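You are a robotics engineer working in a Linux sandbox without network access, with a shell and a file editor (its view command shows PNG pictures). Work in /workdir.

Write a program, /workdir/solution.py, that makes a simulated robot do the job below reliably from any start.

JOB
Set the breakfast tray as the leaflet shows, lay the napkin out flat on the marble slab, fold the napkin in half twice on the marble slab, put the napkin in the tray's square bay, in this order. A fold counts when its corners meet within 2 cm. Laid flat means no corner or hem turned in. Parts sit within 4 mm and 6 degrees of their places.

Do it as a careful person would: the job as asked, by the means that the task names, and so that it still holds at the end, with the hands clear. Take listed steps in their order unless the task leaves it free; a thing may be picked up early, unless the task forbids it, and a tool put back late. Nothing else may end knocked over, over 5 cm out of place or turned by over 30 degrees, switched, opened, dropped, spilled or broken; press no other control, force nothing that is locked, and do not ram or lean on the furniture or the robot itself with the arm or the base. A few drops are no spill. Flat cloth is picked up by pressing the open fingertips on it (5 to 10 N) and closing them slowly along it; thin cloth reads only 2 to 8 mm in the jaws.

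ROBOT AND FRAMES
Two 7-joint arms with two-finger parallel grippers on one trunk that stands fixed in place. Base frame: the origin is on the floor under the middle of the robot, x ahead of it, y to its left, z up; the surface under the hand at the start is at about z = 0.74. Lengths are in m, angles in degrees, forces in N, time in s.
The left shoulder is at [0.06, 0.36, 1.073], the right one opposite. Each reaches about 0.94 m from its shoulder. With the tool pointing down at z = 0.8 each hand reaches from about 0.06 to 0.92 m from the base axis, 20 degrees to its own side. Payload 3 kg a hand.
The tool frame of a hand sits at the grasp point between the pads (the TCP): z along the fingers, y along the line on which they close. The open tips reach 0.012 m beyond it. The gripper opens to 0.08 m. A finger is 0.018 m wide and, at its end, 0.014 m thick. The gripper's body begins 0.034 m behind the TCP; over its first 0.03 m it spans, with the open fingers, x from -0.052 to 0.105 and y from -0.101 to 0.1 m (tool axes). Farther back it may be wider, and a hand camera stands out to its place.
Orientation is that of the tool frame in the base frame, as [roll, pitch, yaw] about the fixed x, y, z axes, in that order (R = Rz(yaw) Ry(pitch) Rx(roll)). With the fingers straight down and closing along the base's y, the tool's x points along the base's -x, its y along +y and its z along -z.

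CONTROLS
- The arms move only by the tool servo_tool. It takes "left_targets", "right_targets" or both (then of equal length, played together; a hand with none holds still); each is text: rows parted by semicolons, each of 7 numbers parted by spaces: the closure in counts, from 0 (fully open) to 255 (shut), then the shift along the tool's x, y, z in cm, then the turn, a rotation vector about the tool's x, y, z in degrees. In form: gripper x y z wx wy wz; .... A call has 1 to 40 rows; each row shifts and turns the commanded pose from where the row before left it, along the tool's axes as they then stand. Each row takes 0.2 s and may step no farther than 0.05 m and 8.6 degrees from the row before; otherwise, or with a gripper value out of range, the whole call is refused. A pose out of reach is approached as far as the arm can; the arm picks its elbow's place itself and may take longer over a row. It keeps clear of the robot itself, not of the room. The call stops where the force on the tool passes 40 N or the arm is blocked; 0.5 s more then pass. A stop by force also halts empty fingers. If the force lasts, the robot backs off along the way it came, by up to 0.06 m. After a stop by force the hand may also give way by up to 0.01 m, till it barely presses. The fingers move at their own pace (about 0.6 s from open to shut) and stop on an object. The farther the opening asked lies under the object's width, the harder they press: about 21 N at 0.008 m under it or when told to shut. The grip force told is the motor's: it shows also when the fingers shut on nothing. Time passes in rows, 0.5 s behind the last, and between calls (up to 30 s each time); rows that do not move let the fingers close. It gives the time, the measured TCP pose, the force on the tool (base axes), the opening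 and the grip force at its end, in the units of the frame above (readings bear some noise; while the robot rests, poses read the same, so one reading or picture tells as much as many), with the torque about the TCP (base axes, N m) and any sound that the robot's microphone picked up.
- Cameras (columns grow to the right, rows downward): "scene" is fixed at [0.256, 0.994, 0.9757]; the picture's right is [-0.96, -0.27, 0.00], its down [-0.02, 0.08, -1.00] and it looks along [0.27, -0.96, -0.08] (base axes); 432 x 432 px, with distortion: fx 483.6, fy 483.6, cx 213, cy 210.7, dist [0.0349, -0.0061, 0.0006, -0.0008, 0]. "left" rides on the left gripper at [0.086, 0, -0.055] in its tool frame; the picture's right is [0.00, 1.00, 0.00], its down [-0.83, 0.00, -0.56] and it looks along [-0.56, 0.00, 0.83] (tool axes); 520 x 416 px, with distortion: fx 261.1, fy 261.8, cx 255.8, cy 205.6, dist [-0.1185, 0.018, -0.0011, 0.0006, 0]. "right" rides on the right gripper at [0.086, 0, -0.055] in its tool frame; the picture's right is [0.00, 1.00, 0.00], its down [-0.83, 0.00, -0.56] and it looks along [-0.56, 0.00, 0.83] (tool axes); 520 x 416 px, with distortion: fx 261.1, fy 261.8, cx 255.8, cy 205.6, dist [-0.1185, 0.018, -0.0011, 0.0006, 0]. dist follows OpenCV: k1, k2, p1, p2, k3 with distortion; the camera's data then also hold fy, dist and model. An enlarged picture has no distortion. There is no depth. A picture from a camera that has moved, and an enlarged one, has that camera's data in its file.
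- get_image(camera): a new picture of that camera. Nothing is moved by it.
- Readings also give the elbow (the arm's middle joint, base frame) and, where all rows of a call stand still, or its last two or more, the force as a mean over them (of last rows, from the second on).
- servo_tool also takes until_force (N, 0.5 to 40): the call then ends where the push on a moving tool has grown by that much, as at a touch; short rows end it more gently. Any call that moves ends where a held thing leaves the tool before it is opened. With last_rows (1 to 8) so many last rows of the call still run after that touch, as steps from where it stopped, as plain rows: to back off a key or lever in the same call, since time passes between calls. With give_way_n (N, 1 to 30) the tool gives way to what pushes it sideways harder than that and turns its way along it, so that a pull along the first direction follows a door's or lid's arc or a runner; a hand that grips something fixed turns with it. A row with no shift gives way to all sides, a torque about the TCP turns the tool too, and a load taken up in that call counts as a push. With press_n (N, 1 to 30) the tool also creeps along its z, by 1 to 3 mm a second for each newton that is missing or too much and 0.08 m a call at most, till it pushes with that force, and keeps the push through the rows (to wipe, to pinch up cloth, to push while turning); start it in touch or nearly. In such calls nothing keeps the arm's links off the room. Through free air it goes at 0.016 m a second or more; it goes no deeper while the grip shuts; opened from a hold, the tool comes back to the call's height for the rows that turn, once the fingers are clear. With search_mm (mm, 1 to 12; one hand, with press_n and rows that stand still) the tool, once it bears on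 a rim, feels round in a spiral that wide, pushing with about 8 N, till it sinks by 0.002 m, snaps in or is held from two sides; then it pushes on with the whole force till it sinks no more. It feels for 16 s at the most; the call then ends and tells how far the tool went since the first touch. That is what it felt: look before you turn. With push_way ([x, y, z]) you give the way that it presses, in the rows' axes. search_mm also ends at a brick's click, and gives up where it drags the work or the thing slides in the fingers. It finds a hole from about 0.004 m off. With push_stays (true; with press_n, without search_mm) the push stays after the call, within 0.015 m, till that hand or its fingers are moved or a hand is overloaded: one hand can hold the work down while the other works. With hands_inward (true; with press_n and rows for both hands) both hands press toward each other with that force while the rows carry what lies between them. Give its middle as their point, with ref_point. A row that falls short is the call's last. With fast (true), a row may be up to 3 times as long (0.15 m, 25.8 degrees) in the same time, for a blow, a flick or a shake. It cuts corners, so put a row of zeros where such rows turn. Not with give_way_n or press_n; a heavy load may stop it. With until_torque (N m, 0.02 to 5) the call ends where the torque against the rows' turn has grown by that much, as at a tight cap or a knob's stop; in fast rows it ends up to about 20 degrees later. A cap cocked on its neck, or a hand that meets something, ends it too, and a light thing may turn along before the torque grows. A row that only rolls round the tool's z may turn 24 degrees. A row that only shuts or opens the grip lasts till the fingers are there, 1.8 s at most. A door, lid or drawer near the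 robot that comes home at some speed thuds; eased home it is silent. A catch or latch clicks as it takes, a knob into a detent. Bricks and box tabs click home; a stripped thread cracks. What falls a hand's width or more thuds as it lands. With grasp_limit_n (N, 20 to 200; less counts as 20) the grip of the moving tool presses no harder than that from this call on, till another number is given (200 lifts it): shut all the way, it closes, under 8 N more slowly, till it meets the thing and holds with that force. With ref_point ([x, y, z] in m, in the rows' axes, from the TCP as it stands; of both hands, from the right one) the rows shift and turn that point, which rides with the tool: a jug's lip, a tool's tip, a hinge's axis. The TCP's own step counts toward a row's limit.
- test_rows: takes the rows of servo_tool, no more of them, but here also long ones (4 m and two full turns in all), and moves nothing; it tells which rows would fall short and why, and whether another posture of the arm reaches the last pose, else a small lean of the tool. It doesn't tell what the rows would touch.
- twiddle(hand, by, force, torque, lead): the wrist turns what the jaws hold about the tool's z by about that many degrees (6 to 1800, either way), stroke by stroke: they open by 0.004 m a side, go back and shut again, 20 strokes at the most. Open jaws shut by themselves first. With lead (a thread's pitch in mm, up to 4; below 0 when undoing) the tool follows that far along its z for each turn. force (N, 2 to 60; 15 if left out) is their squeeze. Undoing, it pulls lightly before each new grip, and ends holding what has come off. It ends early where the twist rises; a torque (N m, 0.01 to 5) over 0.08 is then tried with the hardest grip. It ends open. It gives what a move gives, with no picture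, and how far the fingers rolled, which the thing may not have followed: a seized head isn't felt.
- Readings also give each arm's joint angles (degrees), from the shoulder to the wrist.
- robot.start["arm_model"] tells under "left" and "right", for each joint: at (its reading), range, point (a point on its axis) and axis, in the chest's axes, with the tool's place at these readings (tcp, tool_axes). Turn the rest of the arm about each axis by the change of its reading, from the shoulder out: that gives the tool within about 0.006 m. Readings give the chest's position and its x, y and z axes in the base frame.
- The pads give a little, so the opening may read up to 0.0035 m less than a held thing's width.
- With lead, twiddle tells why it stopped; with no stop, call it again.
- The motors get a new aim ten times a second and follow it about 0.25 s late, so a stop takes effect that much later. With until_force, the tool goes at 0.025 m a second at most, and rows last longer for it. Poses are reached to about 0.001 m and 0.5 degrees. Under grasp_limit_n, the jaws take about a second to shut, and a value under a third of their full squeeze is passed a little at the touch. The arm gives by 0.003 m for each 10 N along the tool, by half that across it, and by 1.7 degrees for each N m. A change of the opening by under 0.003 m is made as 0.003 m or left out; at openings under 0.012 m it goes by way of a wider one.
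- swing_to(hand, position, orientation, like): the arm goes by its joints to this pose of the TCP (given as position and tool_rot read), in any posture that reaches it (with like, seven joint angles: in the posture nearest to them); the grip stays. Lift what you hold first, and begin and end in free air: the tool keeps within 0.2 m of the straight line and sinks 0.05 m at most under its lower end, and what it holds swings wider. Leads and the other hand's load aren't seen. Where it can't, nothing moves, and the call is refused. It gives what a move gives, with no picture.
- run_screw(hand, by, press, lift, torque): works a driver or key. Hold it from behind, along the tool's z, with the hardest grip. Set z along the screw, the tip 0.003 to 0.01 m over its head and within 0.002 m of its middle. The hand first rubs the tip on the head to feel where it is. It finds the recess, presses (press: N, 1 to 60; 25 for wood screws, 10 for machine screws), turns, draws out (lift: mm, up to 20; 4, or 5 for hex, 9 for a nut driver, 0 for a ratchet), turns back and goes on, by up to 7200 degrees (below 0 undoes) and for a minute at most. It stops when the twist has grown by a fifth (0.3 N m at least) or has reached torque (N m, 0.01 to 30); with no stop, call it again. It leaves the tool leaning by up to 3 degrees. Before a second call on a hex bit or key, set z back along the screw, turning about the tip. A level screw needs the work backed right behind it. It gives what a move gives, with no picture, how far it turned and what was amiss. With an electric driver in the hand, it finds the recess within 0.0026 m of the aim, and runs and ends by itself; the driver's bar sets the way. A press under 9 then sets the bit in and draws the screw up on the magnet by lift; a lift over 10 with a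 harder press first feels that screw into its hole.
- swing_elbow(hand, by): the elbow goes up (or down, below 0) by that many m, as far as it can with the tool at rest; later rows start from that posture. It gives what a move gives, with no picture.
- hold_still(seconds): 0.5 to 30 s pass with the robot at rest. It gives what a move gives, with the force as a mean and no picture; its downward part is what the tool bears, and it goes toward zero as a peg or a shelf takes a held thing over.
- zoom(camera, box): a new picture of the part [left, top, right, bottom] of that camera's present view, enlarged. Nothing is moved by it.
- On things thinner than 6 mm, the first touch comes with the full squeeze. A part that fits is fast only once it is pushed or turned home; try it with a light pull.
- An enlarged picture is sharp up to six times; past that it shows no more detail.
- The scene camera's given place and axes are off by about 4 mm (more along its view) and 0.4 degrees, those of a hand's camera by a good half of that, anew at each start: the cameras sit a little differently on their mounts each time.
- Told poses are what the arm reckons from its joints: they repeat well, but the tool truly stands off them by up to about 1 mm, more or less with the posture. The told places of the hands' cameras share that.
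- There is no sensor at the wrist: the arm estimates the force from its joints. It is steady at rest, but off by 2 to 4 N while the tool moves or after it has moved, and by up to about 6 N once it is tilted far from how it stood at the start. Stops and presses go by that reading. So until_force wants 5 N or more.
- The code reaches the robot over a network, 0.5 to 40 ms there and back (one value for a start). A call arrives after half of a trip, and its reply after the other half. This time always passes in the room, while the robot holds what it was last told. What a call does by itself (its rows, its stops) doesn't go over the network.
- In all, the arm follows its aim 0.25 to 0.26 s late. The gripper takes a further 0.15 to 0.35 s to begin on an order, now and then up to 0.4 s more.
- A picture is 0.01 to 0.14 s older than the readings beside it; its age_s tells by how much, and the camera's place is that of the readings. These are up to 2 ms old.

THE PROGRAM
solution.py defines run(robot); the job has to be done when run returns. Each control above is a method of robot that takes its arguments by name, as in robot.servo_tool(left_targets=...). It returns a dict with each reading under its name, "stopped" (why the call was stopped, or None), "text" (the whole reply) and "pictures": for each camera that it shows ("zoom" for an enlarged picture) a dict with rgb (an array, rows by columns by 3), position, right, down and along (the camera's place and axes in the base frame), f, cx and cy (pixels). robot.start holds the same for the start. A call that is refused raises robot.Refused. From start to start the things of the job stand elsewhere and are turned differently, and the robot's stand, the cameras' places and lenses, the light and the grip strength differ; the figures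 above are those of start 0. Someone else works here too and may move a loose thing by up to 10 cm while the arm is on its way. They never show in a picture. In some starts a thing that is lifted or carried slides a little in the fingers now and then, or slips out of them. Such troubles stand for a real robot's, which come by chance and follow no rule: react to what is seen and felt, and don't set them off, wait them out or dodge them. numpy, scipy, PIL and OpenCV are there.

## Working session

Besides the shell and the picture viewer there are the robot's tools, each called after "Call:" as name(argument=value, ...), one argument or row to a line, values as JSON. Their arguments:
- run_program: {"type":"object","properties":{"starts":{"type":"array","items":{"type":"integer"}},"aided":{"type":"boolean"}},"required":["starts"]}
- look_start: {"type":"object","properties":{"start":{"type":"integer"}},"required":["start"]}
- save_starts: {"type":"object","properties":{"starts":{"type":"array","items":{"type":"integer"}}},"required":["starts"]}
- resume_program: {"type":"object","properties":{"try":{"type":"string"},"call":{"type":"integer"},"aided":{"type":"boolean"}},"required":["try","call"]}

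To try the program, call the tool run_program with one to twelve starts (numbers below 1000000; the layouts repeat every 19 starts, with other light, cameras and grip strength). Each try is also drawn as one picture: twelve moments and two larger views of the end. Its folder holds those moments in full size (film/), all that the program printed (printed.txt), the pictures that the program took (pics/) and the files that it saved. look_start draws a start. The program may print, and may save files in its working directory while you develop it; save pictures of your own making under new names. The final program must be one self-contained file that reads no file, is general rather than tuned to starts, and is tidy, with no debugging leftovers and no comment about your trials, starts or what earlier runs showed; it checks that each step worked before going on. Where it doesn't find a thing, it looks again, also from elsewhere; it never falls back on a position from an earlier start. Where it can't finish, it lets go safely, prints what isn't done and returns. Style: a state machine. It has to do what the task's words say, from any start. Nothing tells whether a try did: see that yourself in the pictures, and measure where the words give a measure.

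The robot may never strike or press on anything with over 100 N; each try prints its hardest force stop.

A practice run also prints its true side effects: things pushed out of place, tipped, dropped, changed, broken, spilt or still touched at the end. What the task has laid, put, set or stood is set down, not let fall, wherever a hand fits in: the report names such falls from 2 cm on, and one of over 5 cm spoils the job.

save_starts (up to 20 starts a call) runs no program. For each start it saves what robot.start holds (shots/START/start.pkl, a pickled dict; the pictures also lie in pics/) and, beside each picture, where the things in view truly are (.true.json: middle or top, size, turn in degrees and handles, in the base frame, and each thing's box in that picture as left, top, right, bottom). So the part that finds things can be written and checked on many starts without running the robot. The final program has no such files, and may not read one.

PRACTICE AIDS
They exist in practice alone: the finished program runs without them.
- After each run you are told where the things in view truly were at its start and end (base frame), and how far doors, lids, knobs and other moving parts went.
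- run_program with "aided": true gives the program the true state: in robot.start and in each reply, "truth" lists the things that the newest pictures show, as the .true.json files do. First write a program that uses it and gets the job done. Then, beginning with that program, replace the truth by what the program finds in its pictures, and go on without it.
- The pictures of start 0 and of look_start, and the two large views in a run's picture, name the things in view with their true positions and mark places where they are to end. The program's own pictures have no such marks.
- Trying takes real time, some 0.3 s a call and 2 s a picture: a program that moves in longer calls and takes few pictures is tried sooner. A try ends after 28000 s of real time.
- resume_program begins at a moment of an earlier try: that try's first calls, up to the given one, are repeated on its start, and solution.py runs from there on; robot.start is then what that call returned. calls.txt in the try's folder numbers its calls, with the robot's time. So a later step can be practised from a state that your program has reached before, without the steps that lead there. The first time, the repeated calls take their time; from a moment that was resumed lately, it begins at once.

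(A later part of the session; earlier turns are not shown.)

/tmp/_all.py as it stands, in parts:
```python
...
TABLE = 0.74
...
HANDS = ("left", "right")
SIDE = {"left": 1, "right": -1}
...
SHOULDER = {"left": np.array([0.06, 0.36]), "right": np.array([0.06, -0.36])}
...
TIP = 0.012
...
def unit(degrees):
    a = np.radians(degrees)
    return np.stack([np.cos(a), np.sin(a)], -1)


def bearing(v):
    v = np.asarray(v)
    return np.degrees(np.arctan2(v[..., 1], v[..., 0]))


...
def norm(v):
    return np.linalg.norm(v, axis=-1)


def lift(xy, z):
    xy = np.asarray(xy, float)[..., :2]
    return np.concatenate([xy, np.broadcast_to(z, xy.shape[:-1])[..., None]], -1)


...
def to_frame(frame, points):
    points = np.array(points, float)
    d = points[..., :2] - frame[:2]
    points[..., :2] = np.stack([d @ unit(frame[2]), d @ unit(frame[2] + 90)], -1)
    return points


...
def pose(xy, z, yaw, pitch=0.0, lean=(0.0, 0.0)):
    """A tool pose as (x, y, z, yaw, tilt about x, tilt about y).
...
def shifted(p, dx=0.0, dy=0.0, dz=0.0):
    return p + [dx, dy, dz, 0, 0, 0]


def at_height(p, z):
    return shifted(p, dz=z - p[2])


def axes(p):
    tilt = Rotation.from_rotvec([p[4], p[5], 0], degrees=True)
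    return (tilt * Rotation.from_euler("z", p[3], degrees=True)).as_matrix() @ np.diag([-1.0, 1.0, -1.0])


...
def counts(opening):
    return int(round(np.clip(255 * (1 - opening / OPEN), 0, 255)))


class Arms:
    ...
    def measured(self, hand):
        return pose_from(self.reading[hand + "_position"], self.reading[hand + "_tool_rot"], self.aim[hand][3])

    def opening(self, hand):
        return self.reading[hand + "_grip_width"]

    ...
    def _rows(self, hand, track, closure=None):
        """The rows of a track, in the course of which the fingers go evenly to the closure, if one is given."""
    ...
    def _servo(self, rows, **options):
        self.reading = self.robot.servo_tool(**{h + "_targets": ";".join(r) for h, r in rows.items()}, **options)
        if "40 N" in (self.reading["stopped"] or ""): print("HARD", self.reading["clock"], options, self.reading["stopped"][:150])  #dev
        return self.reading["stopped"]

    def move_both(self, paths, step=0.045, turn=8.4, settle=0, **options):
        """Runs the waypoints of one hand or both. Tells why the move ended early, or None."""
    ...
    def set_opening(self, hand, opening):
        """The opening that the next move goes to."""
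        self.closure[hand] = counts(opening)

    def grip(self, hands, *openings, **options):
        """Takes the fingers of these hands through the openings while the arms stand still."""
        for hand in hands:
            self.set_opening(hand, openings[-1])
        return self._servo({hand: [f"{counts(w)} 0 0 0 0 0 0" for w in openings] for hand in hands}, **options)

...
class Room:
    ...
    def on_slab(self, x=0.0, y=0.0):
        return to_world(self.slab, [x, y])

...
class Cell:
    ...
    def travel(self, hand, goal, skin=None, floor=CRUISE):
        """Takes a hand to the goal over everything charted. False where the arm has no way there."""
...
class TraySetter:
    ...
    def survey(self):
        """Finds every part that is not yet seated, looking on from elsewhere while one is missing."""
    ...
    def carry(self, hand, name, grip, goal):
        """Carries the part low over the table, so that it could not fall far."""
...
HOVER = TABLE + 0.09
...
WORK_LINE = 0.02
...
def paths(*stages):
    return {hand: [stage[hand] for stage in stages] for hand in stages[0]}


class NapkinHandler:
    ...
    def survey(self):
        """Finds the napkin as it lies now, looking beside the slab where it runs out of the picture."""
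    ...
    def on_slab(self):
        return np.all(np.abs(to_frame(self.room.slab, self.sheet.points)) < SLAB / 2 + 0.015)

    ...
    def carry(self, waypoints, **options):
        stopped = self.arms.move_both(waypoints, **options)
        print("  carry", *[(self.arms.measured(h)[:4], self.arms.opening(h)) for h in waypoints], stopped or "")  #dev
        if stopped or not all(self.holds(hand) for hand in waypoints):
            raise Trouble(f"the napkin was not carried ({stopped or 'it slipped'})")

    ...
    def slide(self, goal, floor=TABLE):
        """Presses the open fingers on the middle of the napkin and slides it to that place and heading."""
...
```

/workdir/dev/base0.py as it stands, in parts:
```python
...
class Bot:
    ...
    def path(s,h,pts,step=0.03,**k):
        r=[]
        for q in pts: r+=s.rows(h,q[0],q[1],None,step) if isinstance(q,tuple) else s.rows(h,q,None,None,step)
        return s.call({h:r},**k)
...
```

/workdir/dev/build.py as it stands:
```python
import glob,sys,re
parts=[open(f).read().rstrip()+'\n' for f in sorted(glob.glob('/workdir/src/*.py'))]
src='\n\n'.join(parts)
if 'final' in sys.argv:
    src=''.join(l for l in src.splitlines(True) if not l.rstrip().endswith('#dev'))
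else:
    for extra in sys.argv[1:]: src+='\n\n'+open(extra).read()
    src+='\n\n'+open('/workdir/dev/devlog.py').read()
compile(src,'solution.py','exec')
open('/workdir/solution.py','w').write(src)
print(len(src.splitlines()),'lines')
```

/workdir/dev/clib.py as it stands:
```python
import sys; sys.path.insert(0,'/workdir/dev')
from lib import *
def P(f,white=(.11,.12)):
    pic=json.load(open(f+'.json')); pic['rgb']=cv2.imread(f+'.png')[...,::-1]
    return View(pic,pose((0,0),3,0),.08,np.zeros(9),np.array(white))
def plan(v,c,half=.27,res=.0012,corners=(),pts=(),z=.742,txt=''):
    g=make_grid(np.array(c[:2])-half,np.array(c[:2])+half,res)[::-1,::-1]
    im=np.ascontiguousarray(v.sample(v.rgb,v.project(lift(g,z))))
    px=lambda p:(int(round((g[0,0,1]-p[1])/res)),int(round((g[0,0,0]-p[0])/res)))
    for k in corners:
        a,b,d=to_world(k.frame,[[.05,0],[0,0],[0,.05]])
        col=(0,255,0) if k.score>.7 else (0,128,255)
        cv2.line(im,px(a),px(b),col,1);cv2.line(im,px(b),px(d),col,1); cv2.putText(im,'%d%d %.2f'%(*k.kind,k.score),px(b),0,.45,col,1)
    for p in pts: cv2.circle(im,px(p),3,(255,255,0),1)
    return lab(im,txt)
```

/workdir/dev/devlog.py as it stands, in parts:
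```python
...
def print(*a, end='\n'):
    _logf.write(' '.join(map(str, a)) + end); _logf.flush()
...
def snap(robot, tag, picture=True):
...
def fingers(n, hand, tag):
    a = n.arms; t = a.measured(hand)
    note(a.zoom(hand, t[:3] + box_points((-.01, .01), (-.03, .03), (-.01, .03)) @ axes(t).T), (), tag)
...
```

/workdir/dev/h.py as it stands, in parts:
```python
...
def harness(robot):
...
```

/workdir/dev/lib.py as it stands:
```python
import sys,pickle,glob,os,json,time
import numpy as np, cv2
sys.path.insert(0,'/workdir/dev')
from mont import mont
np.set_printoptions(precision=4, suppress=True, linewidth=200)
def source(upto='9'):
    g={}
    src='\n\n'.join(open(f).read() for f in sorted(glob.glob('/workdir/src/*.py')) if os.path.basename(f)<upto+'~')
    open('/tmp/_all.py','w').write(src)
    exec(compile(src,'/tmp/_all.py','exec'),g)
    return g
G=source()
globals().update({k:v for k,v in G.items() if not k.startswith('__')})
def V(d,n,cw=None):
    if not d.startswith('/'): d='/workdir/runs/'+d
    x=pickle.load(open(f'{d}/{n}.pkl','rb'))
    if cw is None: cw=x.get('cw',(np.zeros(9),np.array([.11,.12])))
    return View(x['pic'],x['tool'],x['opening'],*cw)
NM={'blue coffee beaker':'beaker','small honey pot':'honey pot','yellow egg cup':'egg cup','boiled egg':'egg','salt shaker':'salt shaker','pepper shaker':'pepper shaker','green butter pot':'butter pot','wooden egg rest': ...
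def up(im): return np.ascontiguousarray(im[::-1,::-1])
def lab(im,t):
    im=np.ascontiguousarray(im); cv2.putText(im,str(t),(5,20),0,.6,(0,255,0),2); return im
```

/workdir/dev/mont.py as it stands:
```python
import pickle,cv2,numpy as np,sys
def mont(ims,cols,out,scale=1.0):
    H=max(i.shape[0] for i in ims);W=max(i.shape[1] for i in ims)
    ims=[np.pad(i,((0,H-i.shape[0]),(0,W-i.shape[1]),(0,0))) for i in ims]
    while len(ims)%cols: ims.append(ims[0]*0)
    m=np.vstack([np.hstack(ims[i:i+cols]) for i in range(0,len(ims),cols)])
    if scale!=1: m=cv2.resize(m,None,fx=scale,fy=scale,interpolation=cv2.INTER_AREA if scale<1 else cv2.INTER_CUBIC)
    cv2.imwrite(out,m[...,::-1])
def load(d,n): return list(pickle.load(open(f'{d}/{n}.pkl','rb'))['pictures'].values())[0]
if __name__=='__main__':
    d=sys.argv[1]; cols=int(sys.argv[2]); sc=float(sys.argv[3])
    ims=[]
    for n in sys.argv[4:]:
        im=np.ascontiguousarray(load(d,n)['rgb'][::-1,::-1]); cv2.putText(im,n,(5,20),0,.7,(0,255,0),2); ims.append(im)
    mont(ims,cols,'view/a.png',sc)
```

View /workdir/view/a.png

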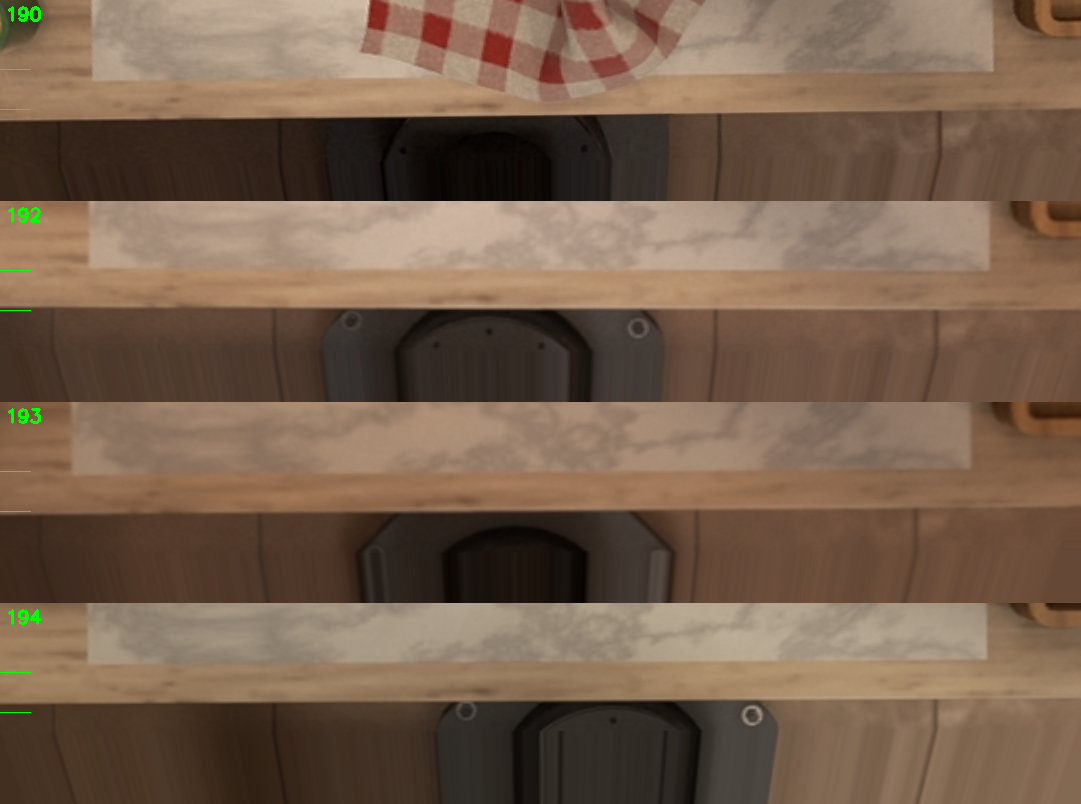

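```bash
cd /workdir; cp -r src old/src_1830; cat > dev/x_edge.py <<'EOF'
def both_fingers(a, goals, opening, steps):
    rows = {h: a._rows(h, np.linspace(a.aim[h], g, steps + 1), counts(opening)) for h, g in goals.items()}
    for h in goals: a.set_opening(h, opening)
    st = a._servo({h: rows[h] + a._rows(h, [g] * 3) for h, g in goals.items()})
    for h in goals: a.aim[h] = goals[h].copy()
    return st
def edge_pose(room, hand, x, y, z, g, th, pitch=0):
    """x, z: the near finger's inner tip corner, from the table's edge"""
    p = pose((0, 0), 0, room.slab[2] - 90 * SIDE[hand], 0, (-th, -pitch * SIDE[hand]))
    A = axes(p); c = A[:, 1] * np.sign(A[0, 1])
    p[:3] = lift(room.on_slab(-.225 + x, y), TABLE + z) + g / 2 * c - TIP * A[:, 2]
    return p
def edge_take(n, spots, th=30, d=.014, g=.05, end=(-.0035, .005), pitch=(0, 0)):
    a, room = n.arms, n.room
    s, c = np.sin(np.radians(th)), np.cos(np.radians(th))
    P0, P1, P2 = {}, {}, {}
    for (h, (L, y, z)), pi in zip(spots.items(), pitch):
        N = np.array([-L, z]) + d * np.array([s, -c]) - .006 * np.array([c, s])
        P1[h] = edge_pose(room, h, N[0], y, N[1], g, th, pi); P0[h] = shifted(P1[h], -.03 * s, 0, .03 * c)
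        P2[h] = edge_pose(room, h, end[0], y, end[1], 0, th, pi)
        a.set_opening(h, g)
    for h in HANDS:
        print('travel', h, n.cell.travel(h, at_height(P0[h], HOVER + .02)), a.reading[h + '_joint angles'])
    print(a.move_both(paths(P0), settle=1), a.move_both(paths(P1), step=.01, settle=2))
    print('at', *[(a.measured(h) - P1[h]) * 1000 for h in HANDS])
    snap(a.robot, 'under'); [fingers(n, h, 'under') for h in HANDS]
    print(both_fingers(a, P2, 0, 10))
    T = snap(a.robot, 'shut'); [fingers(n, h, 'shut') for h in HANDS]
    intool(a, T)
def intool(a, T):
    for h in HANDS:
        m = a.measured(h); r = (T - m[:3]) @ axes(m) * 1000
        print('  intool', h, a.opening(h), *[np.round(x, 1) for x in r if norm(x) < 60])
def order(T):
    o = np.argsort(T[:, 0]); return (*sorted(o[:2], key=lambda i: -T[i, 1]), *sorted(o[2:], key=lambda i: -T[i, 1]))
def run(robot):
    cell, n = harness(robot); a, room = cell.arms, cell.room
    n.survey(); snap(robot, 'flat')
    n.slide(np.append(room.on_slab(-.225 - .02 + .16, WORK_LINE), room.slab[2]))
    T = snap(robot, 'slid'); nl, nr, fl, fr = order(T); S = to_frame(room.slab, T); print(S)
    n.survey()
    edge_take(n, {h: (-.225 - S[i, 0], S[i, 1] - .011 * SIDE[h], S[i, 2] - TABLE) for h, i in zip(HANDS, (nl, nr))})
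    half = norm((a.aim['left'] - a.aim['right'])[:2]) / 2
    def st(x, y, z, lean, yaw=0):
        return {h: pose(room.on_slab(x, y) + SIDE[h] * half * unit(yaw + 90), TABLE + z, yaw - 90 * SIDE[h], 0, lean * unit(yaw)) for h in HANDS}
    n.carry(paths(st(-.225, WORK_LINE, .08, -15), st(-.17, WORK_LINE, .16, 0)), step=.02, settle=1)
    T = snap(robot, 'up'); intool(a, T); S = to_frame(room.slab, T)
    F = (S[fl] + S[fr]) / 2; yaw = bearing(T[fl] - T[fr]) - 90
    for back, z in ((.11, .145), (.06, .105), (.03, .07), (.02, .04), (.018, .024)):
        n.carry(paths(st(F[0] - back, F[1], z, 0, yaw)), step=.015, settle=1)
    T = snap(robot, 'end'); intool(a, T); [fingers(n, h, 'end') for h in HANDS]
    a.grip(HANDS, .02, .04, .05, .05)
    T = snap(robot, 'open'); [fingers(n, h, 'open') for h in HANDS]
    a.move_both({h: [at_height(a.aim[h], HOVER)] for h in HANDS}, step=.02)
    T = snap(robot, 'done'); print('ERR', (T[nl] - T[fl]) * 1000, (T[nr] - T[fr]) * 1000)
    n.survey()
EOF
python3 dev/build.py dev/h.py dev/x_edge.py; ls runs | grep -E '^0(19|20)'
```

```text
2219 lines
019_start5
020_start14
```

Call:
resume_program(
  try="020_start14",
  call=500,
  aided=true,
)

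```text
start 14: the program ran to its end; ended at 820 s after 59 calls; force stops 0; side effects: none; picture: runs/044_start14/film.png
truly, at the start (base frame, m): blue coffee beaker middle [0.377, 0.318, 0.773], turned 169.0 degrees; small honey pot middle [0.515, 0.179, 0.766], turned 90.0 degrees; yellow egg cup middle [0.602, 0.244, 0.763], turned -98.0 degrees; boiled egg middle [0.398, 0.233, 0.767], turned -148.0 degrees; salt shaker middle [0.496, 0.252, 0.769], turned -28.0 degrees; pepper shaker middle [0.653, 0.354, 0.769], turned -22.0 degrees; green butter pot middle [0.453, 0.33, 0.754], turned 93.0 degrees; napkin middle [0.494, -0.045, 0.753], its own corners [[0.527, -0.013, 0.741], [0.595, -0.073, 0.741], [0.525, -0.192, 0.741], [0.347, 0.01, 0.741]], 38% lying open; marble slab top [0.545, -0.06, 0.74], turned 90.0 degrees; tray's square bay top [0.471, -0.406, 0.747], turned -90.0 degrees; wooden egg rest middle [0.51, 0.32, 0.749], turned -90.0 degrees; red feeder roof middle [0.575, 0.5, 0.78], turned 0.0 degrees; fat ball middle [0.405, 0.45, 0.781], turned -90.0 degrees; breakfast tray middle [0.538, -0.406, 0.756], turned -90.0 degrees; breakfast leaflet middle [0.814, 0.033, 0.873], turned -85.0 degrees; fat ball middle [0.405, 0.53, 0.781], turned -90.0 degrees
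truly, at the end (base frame, m): blue coffee beaker middle [0.676, -0.477, 0.78], turned 19.0 degrees; small honey pot middle [0.676, -0.335, 0.773], turned 153.0 degrees; yellow egg cup middle [0.661, -0.406, 0.77], turned -111.0 degrees; boiled egg middle [0.661, -0.406, 0.802], turned 152.0 degrees; salt shaker middle [0.606, -0.336, 0.776], turned -118.0 degrees; pepper shaker middle [0.605, -0.475, 0.776], turned -22.0 degrees; green butter pot middle [0.6, -0.405, 0.761], turned -162.0 degrees; napkin middle [0.531, -0.049, 0.742], its own corners [[0.548, 0.106, 0.743], [0.563, -0.211, 0.749], [0.607, -0.205, 0.744], [0.592, 0.104, 0.749]], 46% lying open; marble slab top [0.545, -0.06, 0.74], turned 90.0 degrees; tray's square bay top [0.471, -0.406, 0.747], turned -90.0 degrees; fat ball middle [0.405, 0.53, 0.781], turned -90.0 degrees; fat ball middle [0.405, 0.45, 0.781], turned -90.0 degrees; red feeder roof middle [0.575, 0.5, 0.78], turned 0.0 degrees; joinery board middle [0.53, 0.775, 0.759], turned -90.0 degrees; breakfast leaflet middle [0.814, 0.033, 0.873], turned -85.0 degrees; wooden egg rest middle [0.51, 0.32, 0.749], turned -90.0 degrees
```

```bash
cd /workdir; cat runs/044_start14/log.txt | cut -c1-260; python3 dev/see.py 5 .62 044_start14
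```

```text
BASE 016_start14 [ 0.5451 -0.0648  0.    ] [0.7175 0.0196 5.0152]
  elbow right [-73.0, -32.9, 89.1, 105.8, 35.2, 87.3, 7.5] 752.8 -> [-78.3, -12.7, 104.2, 107.4, 16.9, 79.3, 20.8] 754.0 [ 0.2 -0.2  0.6 -0.2  0.   0.1]
  v00
  sheet (array([-0.0174,  0.0302, -2.5879]), array([0.3262, 0.3279]), np.float64(0.947))
NAP flat [[0.379, 0.135, 0.741], [0.361, -0.184, 0.741], [0.682, -0.206, 0.744], [0.691, 0.105, 0.752]] 0.99 0.752
  elbow right [-97.2, -38.0, 132.2, 120.1, 43.6, 41.2, 7.3] 757.2 -> [-118.4, -28.7, 154.1, 122.0, 21.8, 33.9, 21.1] 758.5 [ 0.2  0.5  0.6  0.3 -0.2  0. ]
  slide None [ 0.4596 -0.0444  0.7534  1.      0.0052 -0.3   ]
NAP slid [[0.307, 0.119, 0.736], [0.306, -0.204, 0.736], [0.627, -0.202, 0.745], [0.618, 0.102, 0.752]] 0.97 0.752
[[-0.2381  0.1838  0.736 ]
 [-0.2391 -0.1392  0.736 ]
 [ 0.0819 -0.1372  0.745 ]
 [ 0.0729  0.1668  0.752 ]]
  elbow right [-78.9, -13.0, 104.5, 107.8, 17.5, 79.0, 20.0] 769.8 -> [-91.5, -7.3, 119.7, 108.1, 11.7, 77.6, 24.3] 771.0 [ 0.2 -0.2 -0.2  0.   0.   0. ]
  v03
  sheet (array([-0.0787,  0.0228,  0.9444]), array([0.3197, 0.3275]), np.float64(0.954))
  elbow left [-35.6, -25.1, 108.6, 171.4, 36.0, -9.0, -49.3] 776.6 -> [-63.2, -18.1, 140.6, 160.4, 88.2, -18.0, -100.0] 778.5 [-0.1 -0.3  0.4 -0.2 -0.1  0. ]
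travel left True [-63.2, -18.1, 140.6, 160.4, 88.2, -18.0, -100.0]
  elbow right [-19.5, -55.6, 108.2, 171.7, 114.6, 24.0, -109.5] 784.4 -> [-19.6, -55.6, 108.2, 171.7, 114.6, 24.0, -109.5] 785.2 [ 1.  -0.8 -0.2  0.1  0.1 -0.2]
travel right True [-19.6, -55.6, 108.2, 171.7, 114.6, 24.0, -109.5]
None None
at [  -0.9545    0.3      -0.6679 -300.     -156.5553  100.4099] [   1.1455   -1.9      -0.3679  100.       52.7089 -199.954 ]
NAP under [[0.307, 0.119, 0.736], [0.306, -0.204, 0.736], [0.627, -0.202, 0.745], [0.618, 0.102, 0.752]] 0.97 0.752
  v05
  v06
None
NAP shut [[0.31, 0.117, 0.759], [0.31, -0.202, 0.759], [0.622, -0.206, 0.745], [0.613, 0.103, 0.752]] 0.97 0.76
  v08
  v09
  intool left 0.0018 [ 9.3  0.1 -2.1]
  intool right 0.0027 [ 7.5 -0.1 -4.4]
  carry (array([  0.3744,   0.1048,   0.9002, -90.3003]), 0.0018) (array([ 0.3768, -0.1963,  0.9001, 89.9003]), 0.0018) 
NAP up [[0.375, 0.115, 0.902], [0.377, -0.203, 0.905], [0.604, -0.204, 0.745], [0.593, 0.102, 0.752]] 0.74 0.905
  intool left 0.0018 [10.2  0.6 -1.8]
  intool right 0.0018 [ 6.7 -0.2 -4.9]
  carry (array([  0.4832,   0.0996,   0.8845, -88.1001]), 0.0018) (array([ 0.4949, -0.2022,  0.8842, 91.9998]), 0.0018) 
  carry (array([  0.5329,   0.0989,   0.8443, -88.1   ]), 0.0018) (array([ 0.545 , -0.2027,  0.8448, 92.1   ]), 0.0018) 
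  carry (array([  0.5628,   0.0988,   0.8085, -88.1001]), 0.0018) (array([ 0.5748, -0.2025,  0.8093, 92.1   ]), 0.0018) 
  carry (array([  0.573 ,   0.0988,   0.7795, -88.1001]), 0.0018) (array([ 0.5847, -0.2035,  0.7787, 92.    ]), 0.0018) 
  carry (array([  0.5746,   0.0985,   0.764 , -88.1001]), 0.0018) (array([ 0.5875, -0.2032,  0.7638, 92.    ]), 0.0018) 
NAP end [[0.575, 0.109, 0.766], [0.588, -0.21, 0.768], [0.607, -0.206, 0.741], [0.591, 0.105, 0.748]] 0.46 0.768
  intool left 0.0018 [10.5  0.7 -2. ] [ 6.  16.6 16. ]
  intool right 0.0018 [ 6.8 -0.3 -4.2] [  3.5 -19.3  22.9]
  v12
  v13
NAP open [[0.552, 0.104, 0.761], [0.564, -0.211, 0.754], [0.607, -0.205, 0.744], [0.592, 0.104, 0.749]] 0.46 0.761
  v15
  v16
NAP done [[0.548, 0.106, 0.743], [0.563, -0.211, 0.749], [0.607, -0.205, 0.744], [0.592, 0.104, 0.749]] 0.46 0.755
ERR [-44.   2.  -6.] [-44.  -6.   5.]
  elbow left [-61.7, -27.5, 30.4, 143.1, 15.3, 61.8, -41.6] 811.6 -> [-51.8, -25.4, 21.3, 143.3, 10.2, 60.8, -37.4] 812.7 [-0.3 -0.3 -1.4  0.   0.1  0. ]
  elbow right [-78.0, -59.9, 77.1, 103.2, 56.4, 104.0, -6.2] 817.6 -> [-98.1, -5.9, 127.3, 108.0, 9.3, 77.5, 26.1] 819.9 [ 0.7 -0.8 -1.   0.1 -0.3 -0.2]
  v18
  sheet (array([-0.0184,  0.0186,  1.6273]), array([0.151 , 0.3317]), np.float64(0.924))
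```

View /workdir/view/a.png

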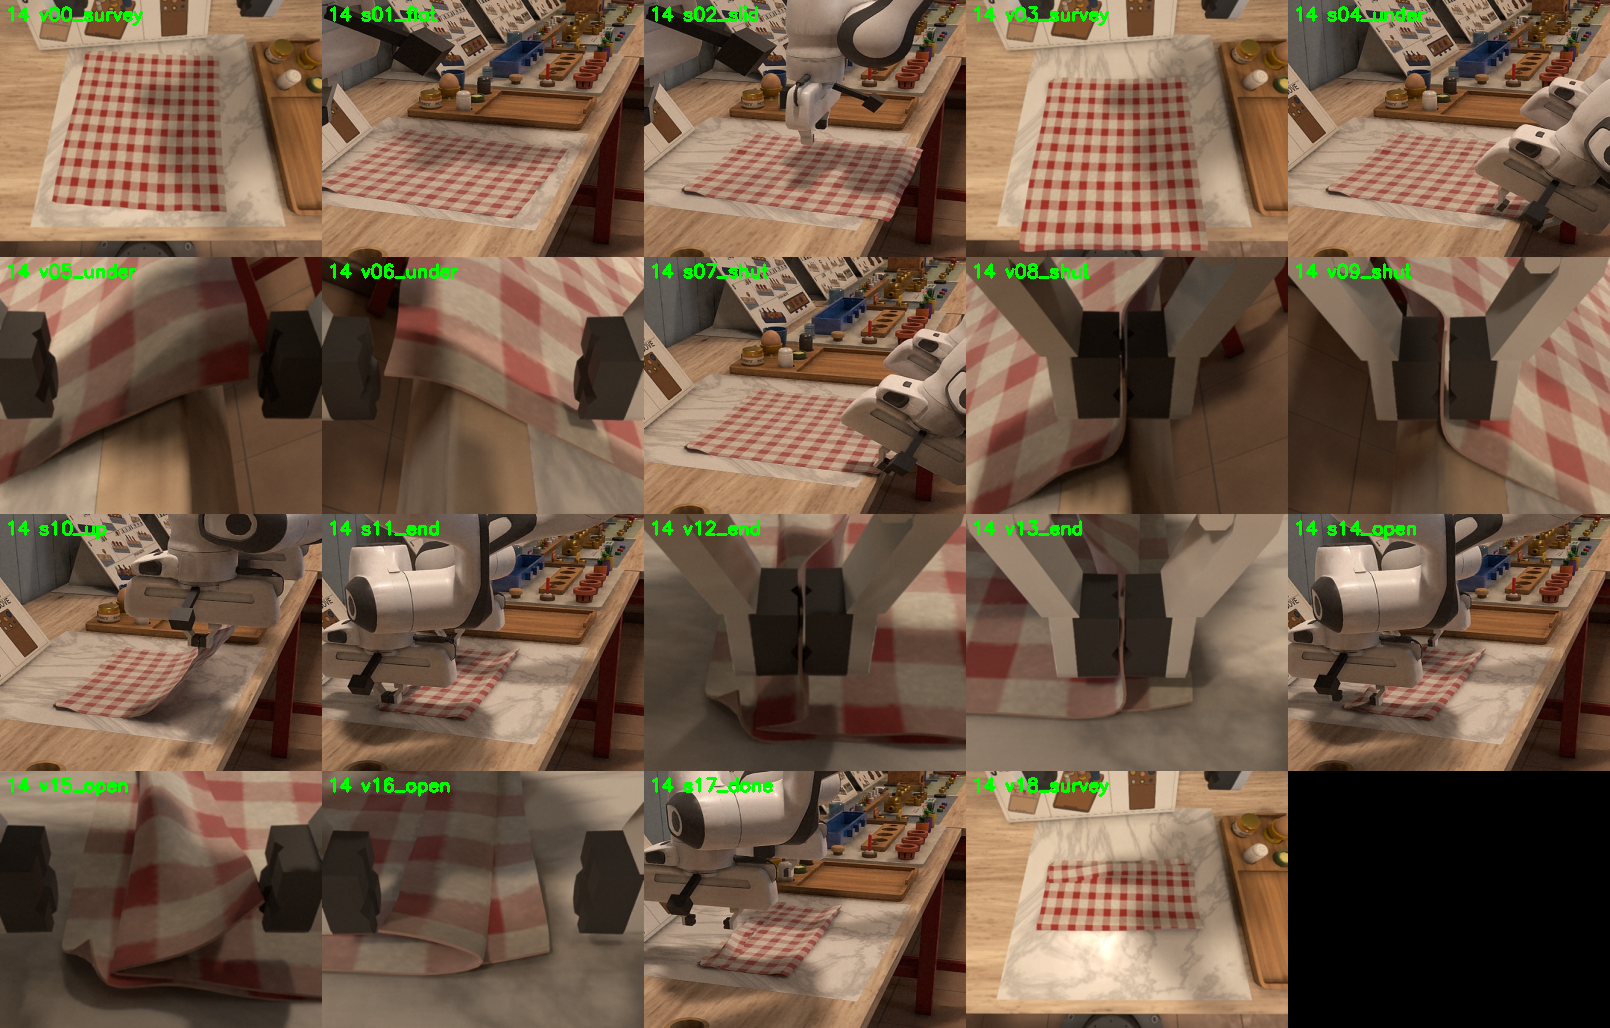

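```bash
cd /workdir; cat > dev/ik.py <<'EOF'
import sys; sys.path.insert(0,'/workdir/dev')
from lib import *
M=pickle.load(open('/workdir/shots/0/start.pkl','rb'))['arm_model']
def model(h):
    m=M[h]; J=m['joints'] if 'joints' in m else m
    return m,J
if __name__=='__main__': print(M['left']); print(M['right'])
EOF
python3 dev/ik.py
```

```text
{'at': [5.59, 2.0, 1.52, 127.42, -0.11, 50.51, 7.11], 'range': [[-164.0, 164.0], [-99.0, 99.0], [-164.0, 164.0], [6.0, 174.0], [-164.0, 164.0], [-33.0, 179.0], [-209.0, 119.0]], 'point': [[0.06, 0.36, 0.0], [0.06, 0.36, 0.0], [0.071, 0.3589, 0.3158], [0.1528, 0.3487, 0.3129], [0.4991, 0.3053, 0.1329], [0.4991, 0.3053, 0.1329], [0.5866, 0.2944, 0.026]], 'axis': [[0.0, 0.0, -1.0], [0.0974, 0.9952, 0.0], [-0.0347, 0.0034, -0.9994], [0.1238, 0.9923, -0.0009], [-0.7666, 0.0962, 0.6349], [0.125, 0.9922, 0.0005], [-0.0013, -0.0004, 1.0]], 'slides': [False, False, False, False, False, False, False], 'tcp': [0.5867, 0.2944, -0.074], 'tool_axes': [[-1.0, 0.0013, -0.0013], [0.0013, 1.0, 0.0004], [0.0013, 0.0004, -1.0]]}
{'at': [11.16, 1.28, 4.4, 116.55, -0.12, 62.16, 15.53], 'range': [[-164.0, 164.0], [-99.0, 99.0], [-164.0, 164.0], [6.0, 174.0], [-164.0, 164.0], [-33.0, 179.0], [-209.0, 119.0]], 'point': [[0.06, -0.36, 0.0], [0.06, -0.36, 0.0], [0.0669, -0.3586, 0.3159], [0.1464, -0.3365, 0.3141], [0.5106, -0.235, 0.2078], [0.5106, -0.235, 0.2078], [0.5954, -0.2113, 0.1008]], 'axis': [[0.0, 0.0, 1.0], [-0.1935, 0.9811, 0.0], [0.0218, 0.0043, 0.9998], [-0.2681, 0.9634, 0.0017], [0.8518, 0.2378, -0.4668], [-0.269, 0.9631, -0.0001], [0.0003, 0.0, -1.0]], 'slides': [False, False, False, False, False, False, False], 'tcp': [0.5954, -0.2113, 0.0008], 'tool_axes': [[-1.0, -0.0012, -0.0003], [-0.0012, 1.0, 0.0], [0.0003, 0.0, -1.0]]}
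```

```bash
cd /workdir; cat > dev/ik.py <<'EOF'
import sys; sys.path.insert(0,'/workdir/dev')
from lib import *
M=pickle.load(open('/workdir/shots/0/start.pkl','rb'))['arm_model']
def fk(h,q):
    m=M[h]; R=np.eye(3); t=np.zeros(3); pts=[]
    for p,a,d in zip(np.array(m['point']),np.array(m['axis']),np.radians(q-np.array(m['at']))):
        pts.append(R@p+t+[0,0,1.073]); r=Rotation.from_rotvec(a/norm(a)*d).as_matrix(); t=t+R@(p-r@p); R=R@r
    return R@m['tcp']+t+[0,0,1.073],R@np.array(m['tool_axes']).T,pts
def ik(h,p,q0=None):
    lo,hi=np.array(M[h]['range']).T; A=axes(p); aside=float(bearing(p[:2]-SHOULDER[h]))
    q0=np.clip([-aside*SIDE[h],-10,0,150,0,40,p[3]-aside],lo+1,hi-1) if q0 is None else q0
    def f(q):
        x,R,_=fk(h,q); return np.concatenate([(x-p[:3])*1000,Rotation.from_matrix(R@A.T).as_rotvec(degrees=True)*3,q[[2,4]]*.004,[max(q[3]-165,0)*.05]])
    r=optimize.least_squares(f,q0,bounds=(lo,hi)); return r.x,norm(r.fun[:6]),fk(h,r.x)[2]
def edge_pose(hand,x,y,z,g,th,pitch=0):
    p = pose((0, 0), 0, - 90 * SIDE[hand], 0, (-th, -pitch * SIDE[hand]))
    A = axes(p); c = A[:, 1] * np.sign(A[0, 1])
    p[:3] = np.array([x,y,TABLE+z]) + g / 2 * c - TIP * A[:, 2]
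    return p
if __name__=='__main__':
    np.set_printoptions(precision=2,suppress=True)
    print(fk('left',np.array(M['left']['at']))[:2])
    for S,line in (((.545,-.06),-.04),((.49,-.06),-.04),((.49,-.06),-.01),((.54,.089),.04),((.542,-.11),-.06)):
        print('S',S,line)
        for th,pi in ((0,0),(30,0),(30,15),(20,0),(20,15),(15,20)):
            out=[]
            for h in HANDS:
                q,e,P=ik(h,edge_pose(h,S[0]-.225-.015,line+SIDE[h]*.15,-.015,.05,th,pi)); out.append('%s e%.0f w%s'%(np.round(q).astype(int),e,P[4]))
            print(' ',th,pi,*out)
EOF
python3 dev/ik.py; grep -i -m5 -E "short|reach" runs/043_start192/log.txt | cut -c1-400
```

```text
(array([0.59, 0.29, 1.  ]), array([[-1.,  0.,  0.],
       [ 0.,  1.,  0.],
       [-0.,  0., -1.]]))
S (0.545, -0.06) -0.04
  0 0 [ 43  24   0 157   0  -1 -47] e0 w[0.27 0.17 0.94] [ 32  22   0 165   0  -7 -58] e0 w[ 0.26 -0.24  0.94]
  30 0 [  36   21    8  152 -123   27   74] e0 w[0.29 0.13 0.97] [  17   18   16  159 -139   30   79] e0 w[ 0.29 -0.21  0.97]
  30 15 [ 70  23 -19 150 -87  25  48] e0 w[0.27 0.11 0.97] [  44   19   -3  158 -108   31   57] e0 w[ 0.28 -0.17  0.97]
  20 0 [  25   23   12  149 -116   18   60] e0 w[0.33 0.15 0.97] [  -4   22   28  156 -131   23   61] e0 w[ 0.33 -0.23  0.97]
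  20 15 [107  36 -44 157   5   2 -27] e0 w[0.21 0.13 0.94] [ 41  19  -7 156 -98  22  42] e0 w[ 0.31 -0.19  0.97]
  15 20 [101  33 -42 153  -5  12 -23] e0 w[0.24 0.11 0.95] [101  34 -44 163   7   1 -37] e0 w[ 0.22 -0.18  0.94]
S (0.49, -0.06) -0.04
  0 0 [ 49  22   0 163   0  -5 -41] e0 w[0.22 0.18 0.94] [ 55  25 -28 167 -50 -15 -11] e0 w[ 0.26 -0.28  0.94]
  30 0 [  48   19    5  156 -119   29   80] e0 w[0.24 0.13 0.97] [  32   16   10  165 -136   32   87] e0 w[ 0.24 -0.19  0.97]
  30 15 [ 79  21 -20 155 -83  27  52] e0 w[0.22 0.1  0.97] [  54   17   -5  163 -104   32   63] e0 w[ 0.23 -0.17  0.97]
  20 0 [  33   21   11  154 -117   20   69] e0 w[0.28 0.14 0.97] [   7   19   24  162 -134   24   73] e0 w[ 0.28 -0.22  0.97]
  20 15 [117  34 -45 162   6   3 -20] e0 w[0.17 0.13 0.94] [ 47  17  -6 161 -98  23  50] e0 w[ 0.26 -0.19  0.97]
  15 20 [110  31 -43 158  -4  12 -17] e0 w[0.19 0.12 0.95] [105  30 -50 167 -32   2  -1] e0 w[ 0.21 -0.2   0.96]
S (0.49, -0.06) -0.01
  0 0 [ 46  22   0 167   0  -8 -44] e0 w[0.21 0.2  0.94] [ 49  22 -13 167 -29 -10 -24] e0 w[ 0.24 -0.24  0.94]
  30 0 [  42   17    7  160 -125   30   83] e0 w[0.24 0.15 0.97] [  38   17    9  162 -129   31   84] e0 w[ 0.24 -0.17  0.97]
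  30 15 [ 68  19 -12 158 -91  29  57] e0 w[0.22 0.13 0.97] [ 62  18  -9 160 -96  31  60] e0 w[ 0.23 -0.14  0.97]
  20 0 [  24   20   17  157 -123   22   71] e0 w[0.28 0.17 0.97] [  17   19   20  159 -127   23   72] e0 w[ 0.28 -0.19  0.97]
  20 15 [ 77  21 -26 157 -80  16  41] e0 w[0.25 0.14 0.97] [ 60  19 -13 159 -89  21  46] e0 w[ 0.26 -0.16  0.97]
  15 20 [111  31 -44 162   1   8 -22] e0 w[0.18 0.14 0.95] [112  31 -44 165   5   5 -26] e0 w[ 0.18 -0.16  0.95]
S (0.54, 0.089) 0.04
  0 0 [ 33  22   0 165   0  -7 -57] e0 w[0.25 0.24 0.94] [ 43  24   0 158   0  -1 -47] e0 w[ 0.26 -0.17  0.94]
  30 0 [  18   18   15  160 -139   31   79] e0 w[0.29 0.21 0.97] [  37   21    8  152 -122   27   75] e0 w[ 0.29 -0.13  0.97]
  30 15 [  44   19   -3  158 -108   31   58] e0 w[0.28 0.17 0.97] [ 71  23 -19 150 -87  26  49] e0 w[ 0.27 -0.11  0.97]
  20 0 [  -4   22   28  157 -132   23   62] e0 w[0.32 0.23 0.97] [  26   23   12  149 -116   18   61] e0 w[ 0.32 -0.15  0.97]
  20 15 [ 42  19  -7 156 -98  22  43] e0 w[0.3  0.19 0.97] [108  36 -44 158   5   2 -27] e0 w[ 0.21 -0.13  0.94]
  15 20 [101  34 -44 164   7   1 -37] e0 w[0.21 0.18 0.94] [102  33 -42 154  -5  12 -23] e0 w[ 0.23 -0.11  0.95]
S (0.542, -0.11) -0.06
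  0 0 [ 45  24   0 155   0   1 -45] e0 w[0.27 0.15 0.94] [ 29  22   0 167   0  -9 -61] e0 w[ 0.25 -0.25  0.94]
  30 0 [  42   22    5  150 -118   26   73] e0 w[0.29 0.12 0.97] [  12   18   17  161 -143   31   80] e0 w[ 0.29 -0.23  0.97]
  30 15 [121  45 -49 157   8   1 -18] e0 w[0.19 0.12 0.93] [  39   18   -1  160 -112   32   59] e0 w[ 0.28 -0.19  0.97]
  20 0 [  33   24    8  147 -112   17   60] e0 w[0.32 0.13 0.97] [ -13   23   32  158 -135   24   60] e0 w[ 0.32 -0.25  0.97]
  20 15 [108  36 -44 155   2   4 -24] e0 w[0.21 0.11 0.94] [  34   19   -3  157 -104   23   44] e0 w[ 0.31 -0.21  0.97]
  15 20 [100  33 -40 151  -9  15 -19] e0 w[0.24 0.09 0.95] [ 59  21 -25 157 -81  16  26] e0 w[ 0.3  -0.21  0.97]
SHORT left [ 0.0019  0.0103  0.0407  0.1971 -0.3091  0.5193] [  0.3983  -0.0424   0.83    -3.648   -0.9544 -14.9696] ['left_joint angles: [16.8, 15.2, 30.6, 137.5, -44.6, 24.7, 82.5]', 'left hand out of reach, approached as far as the arm can: row 27 (row 27: the arm would meet the other arm; short by 0.011 m and 0.0 degrees)']
Trouble while laying the napkin flat: the left hand was stopped on its way (fell short).
SHORT left [ 0.0009 -0.0026  0.0118  0.7175  2.0122 -0.9751] [0.6641 0.1099 0.757  0.     0.     0.    ] ['left_joint angles: [24.0, 44.2, -1.1, 100.6, -2.5, 35.1, 25.9]']
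  carry (array([0.665 , 0.1073, 0.7688, 0.7175]), 0.0022) (array([ 0.664 , -0.1849,  0.758 ,  0.2   ]), 0.0041) fell short
Trouble while laying the napkin flat: the napkin was not carried (fell short).
```

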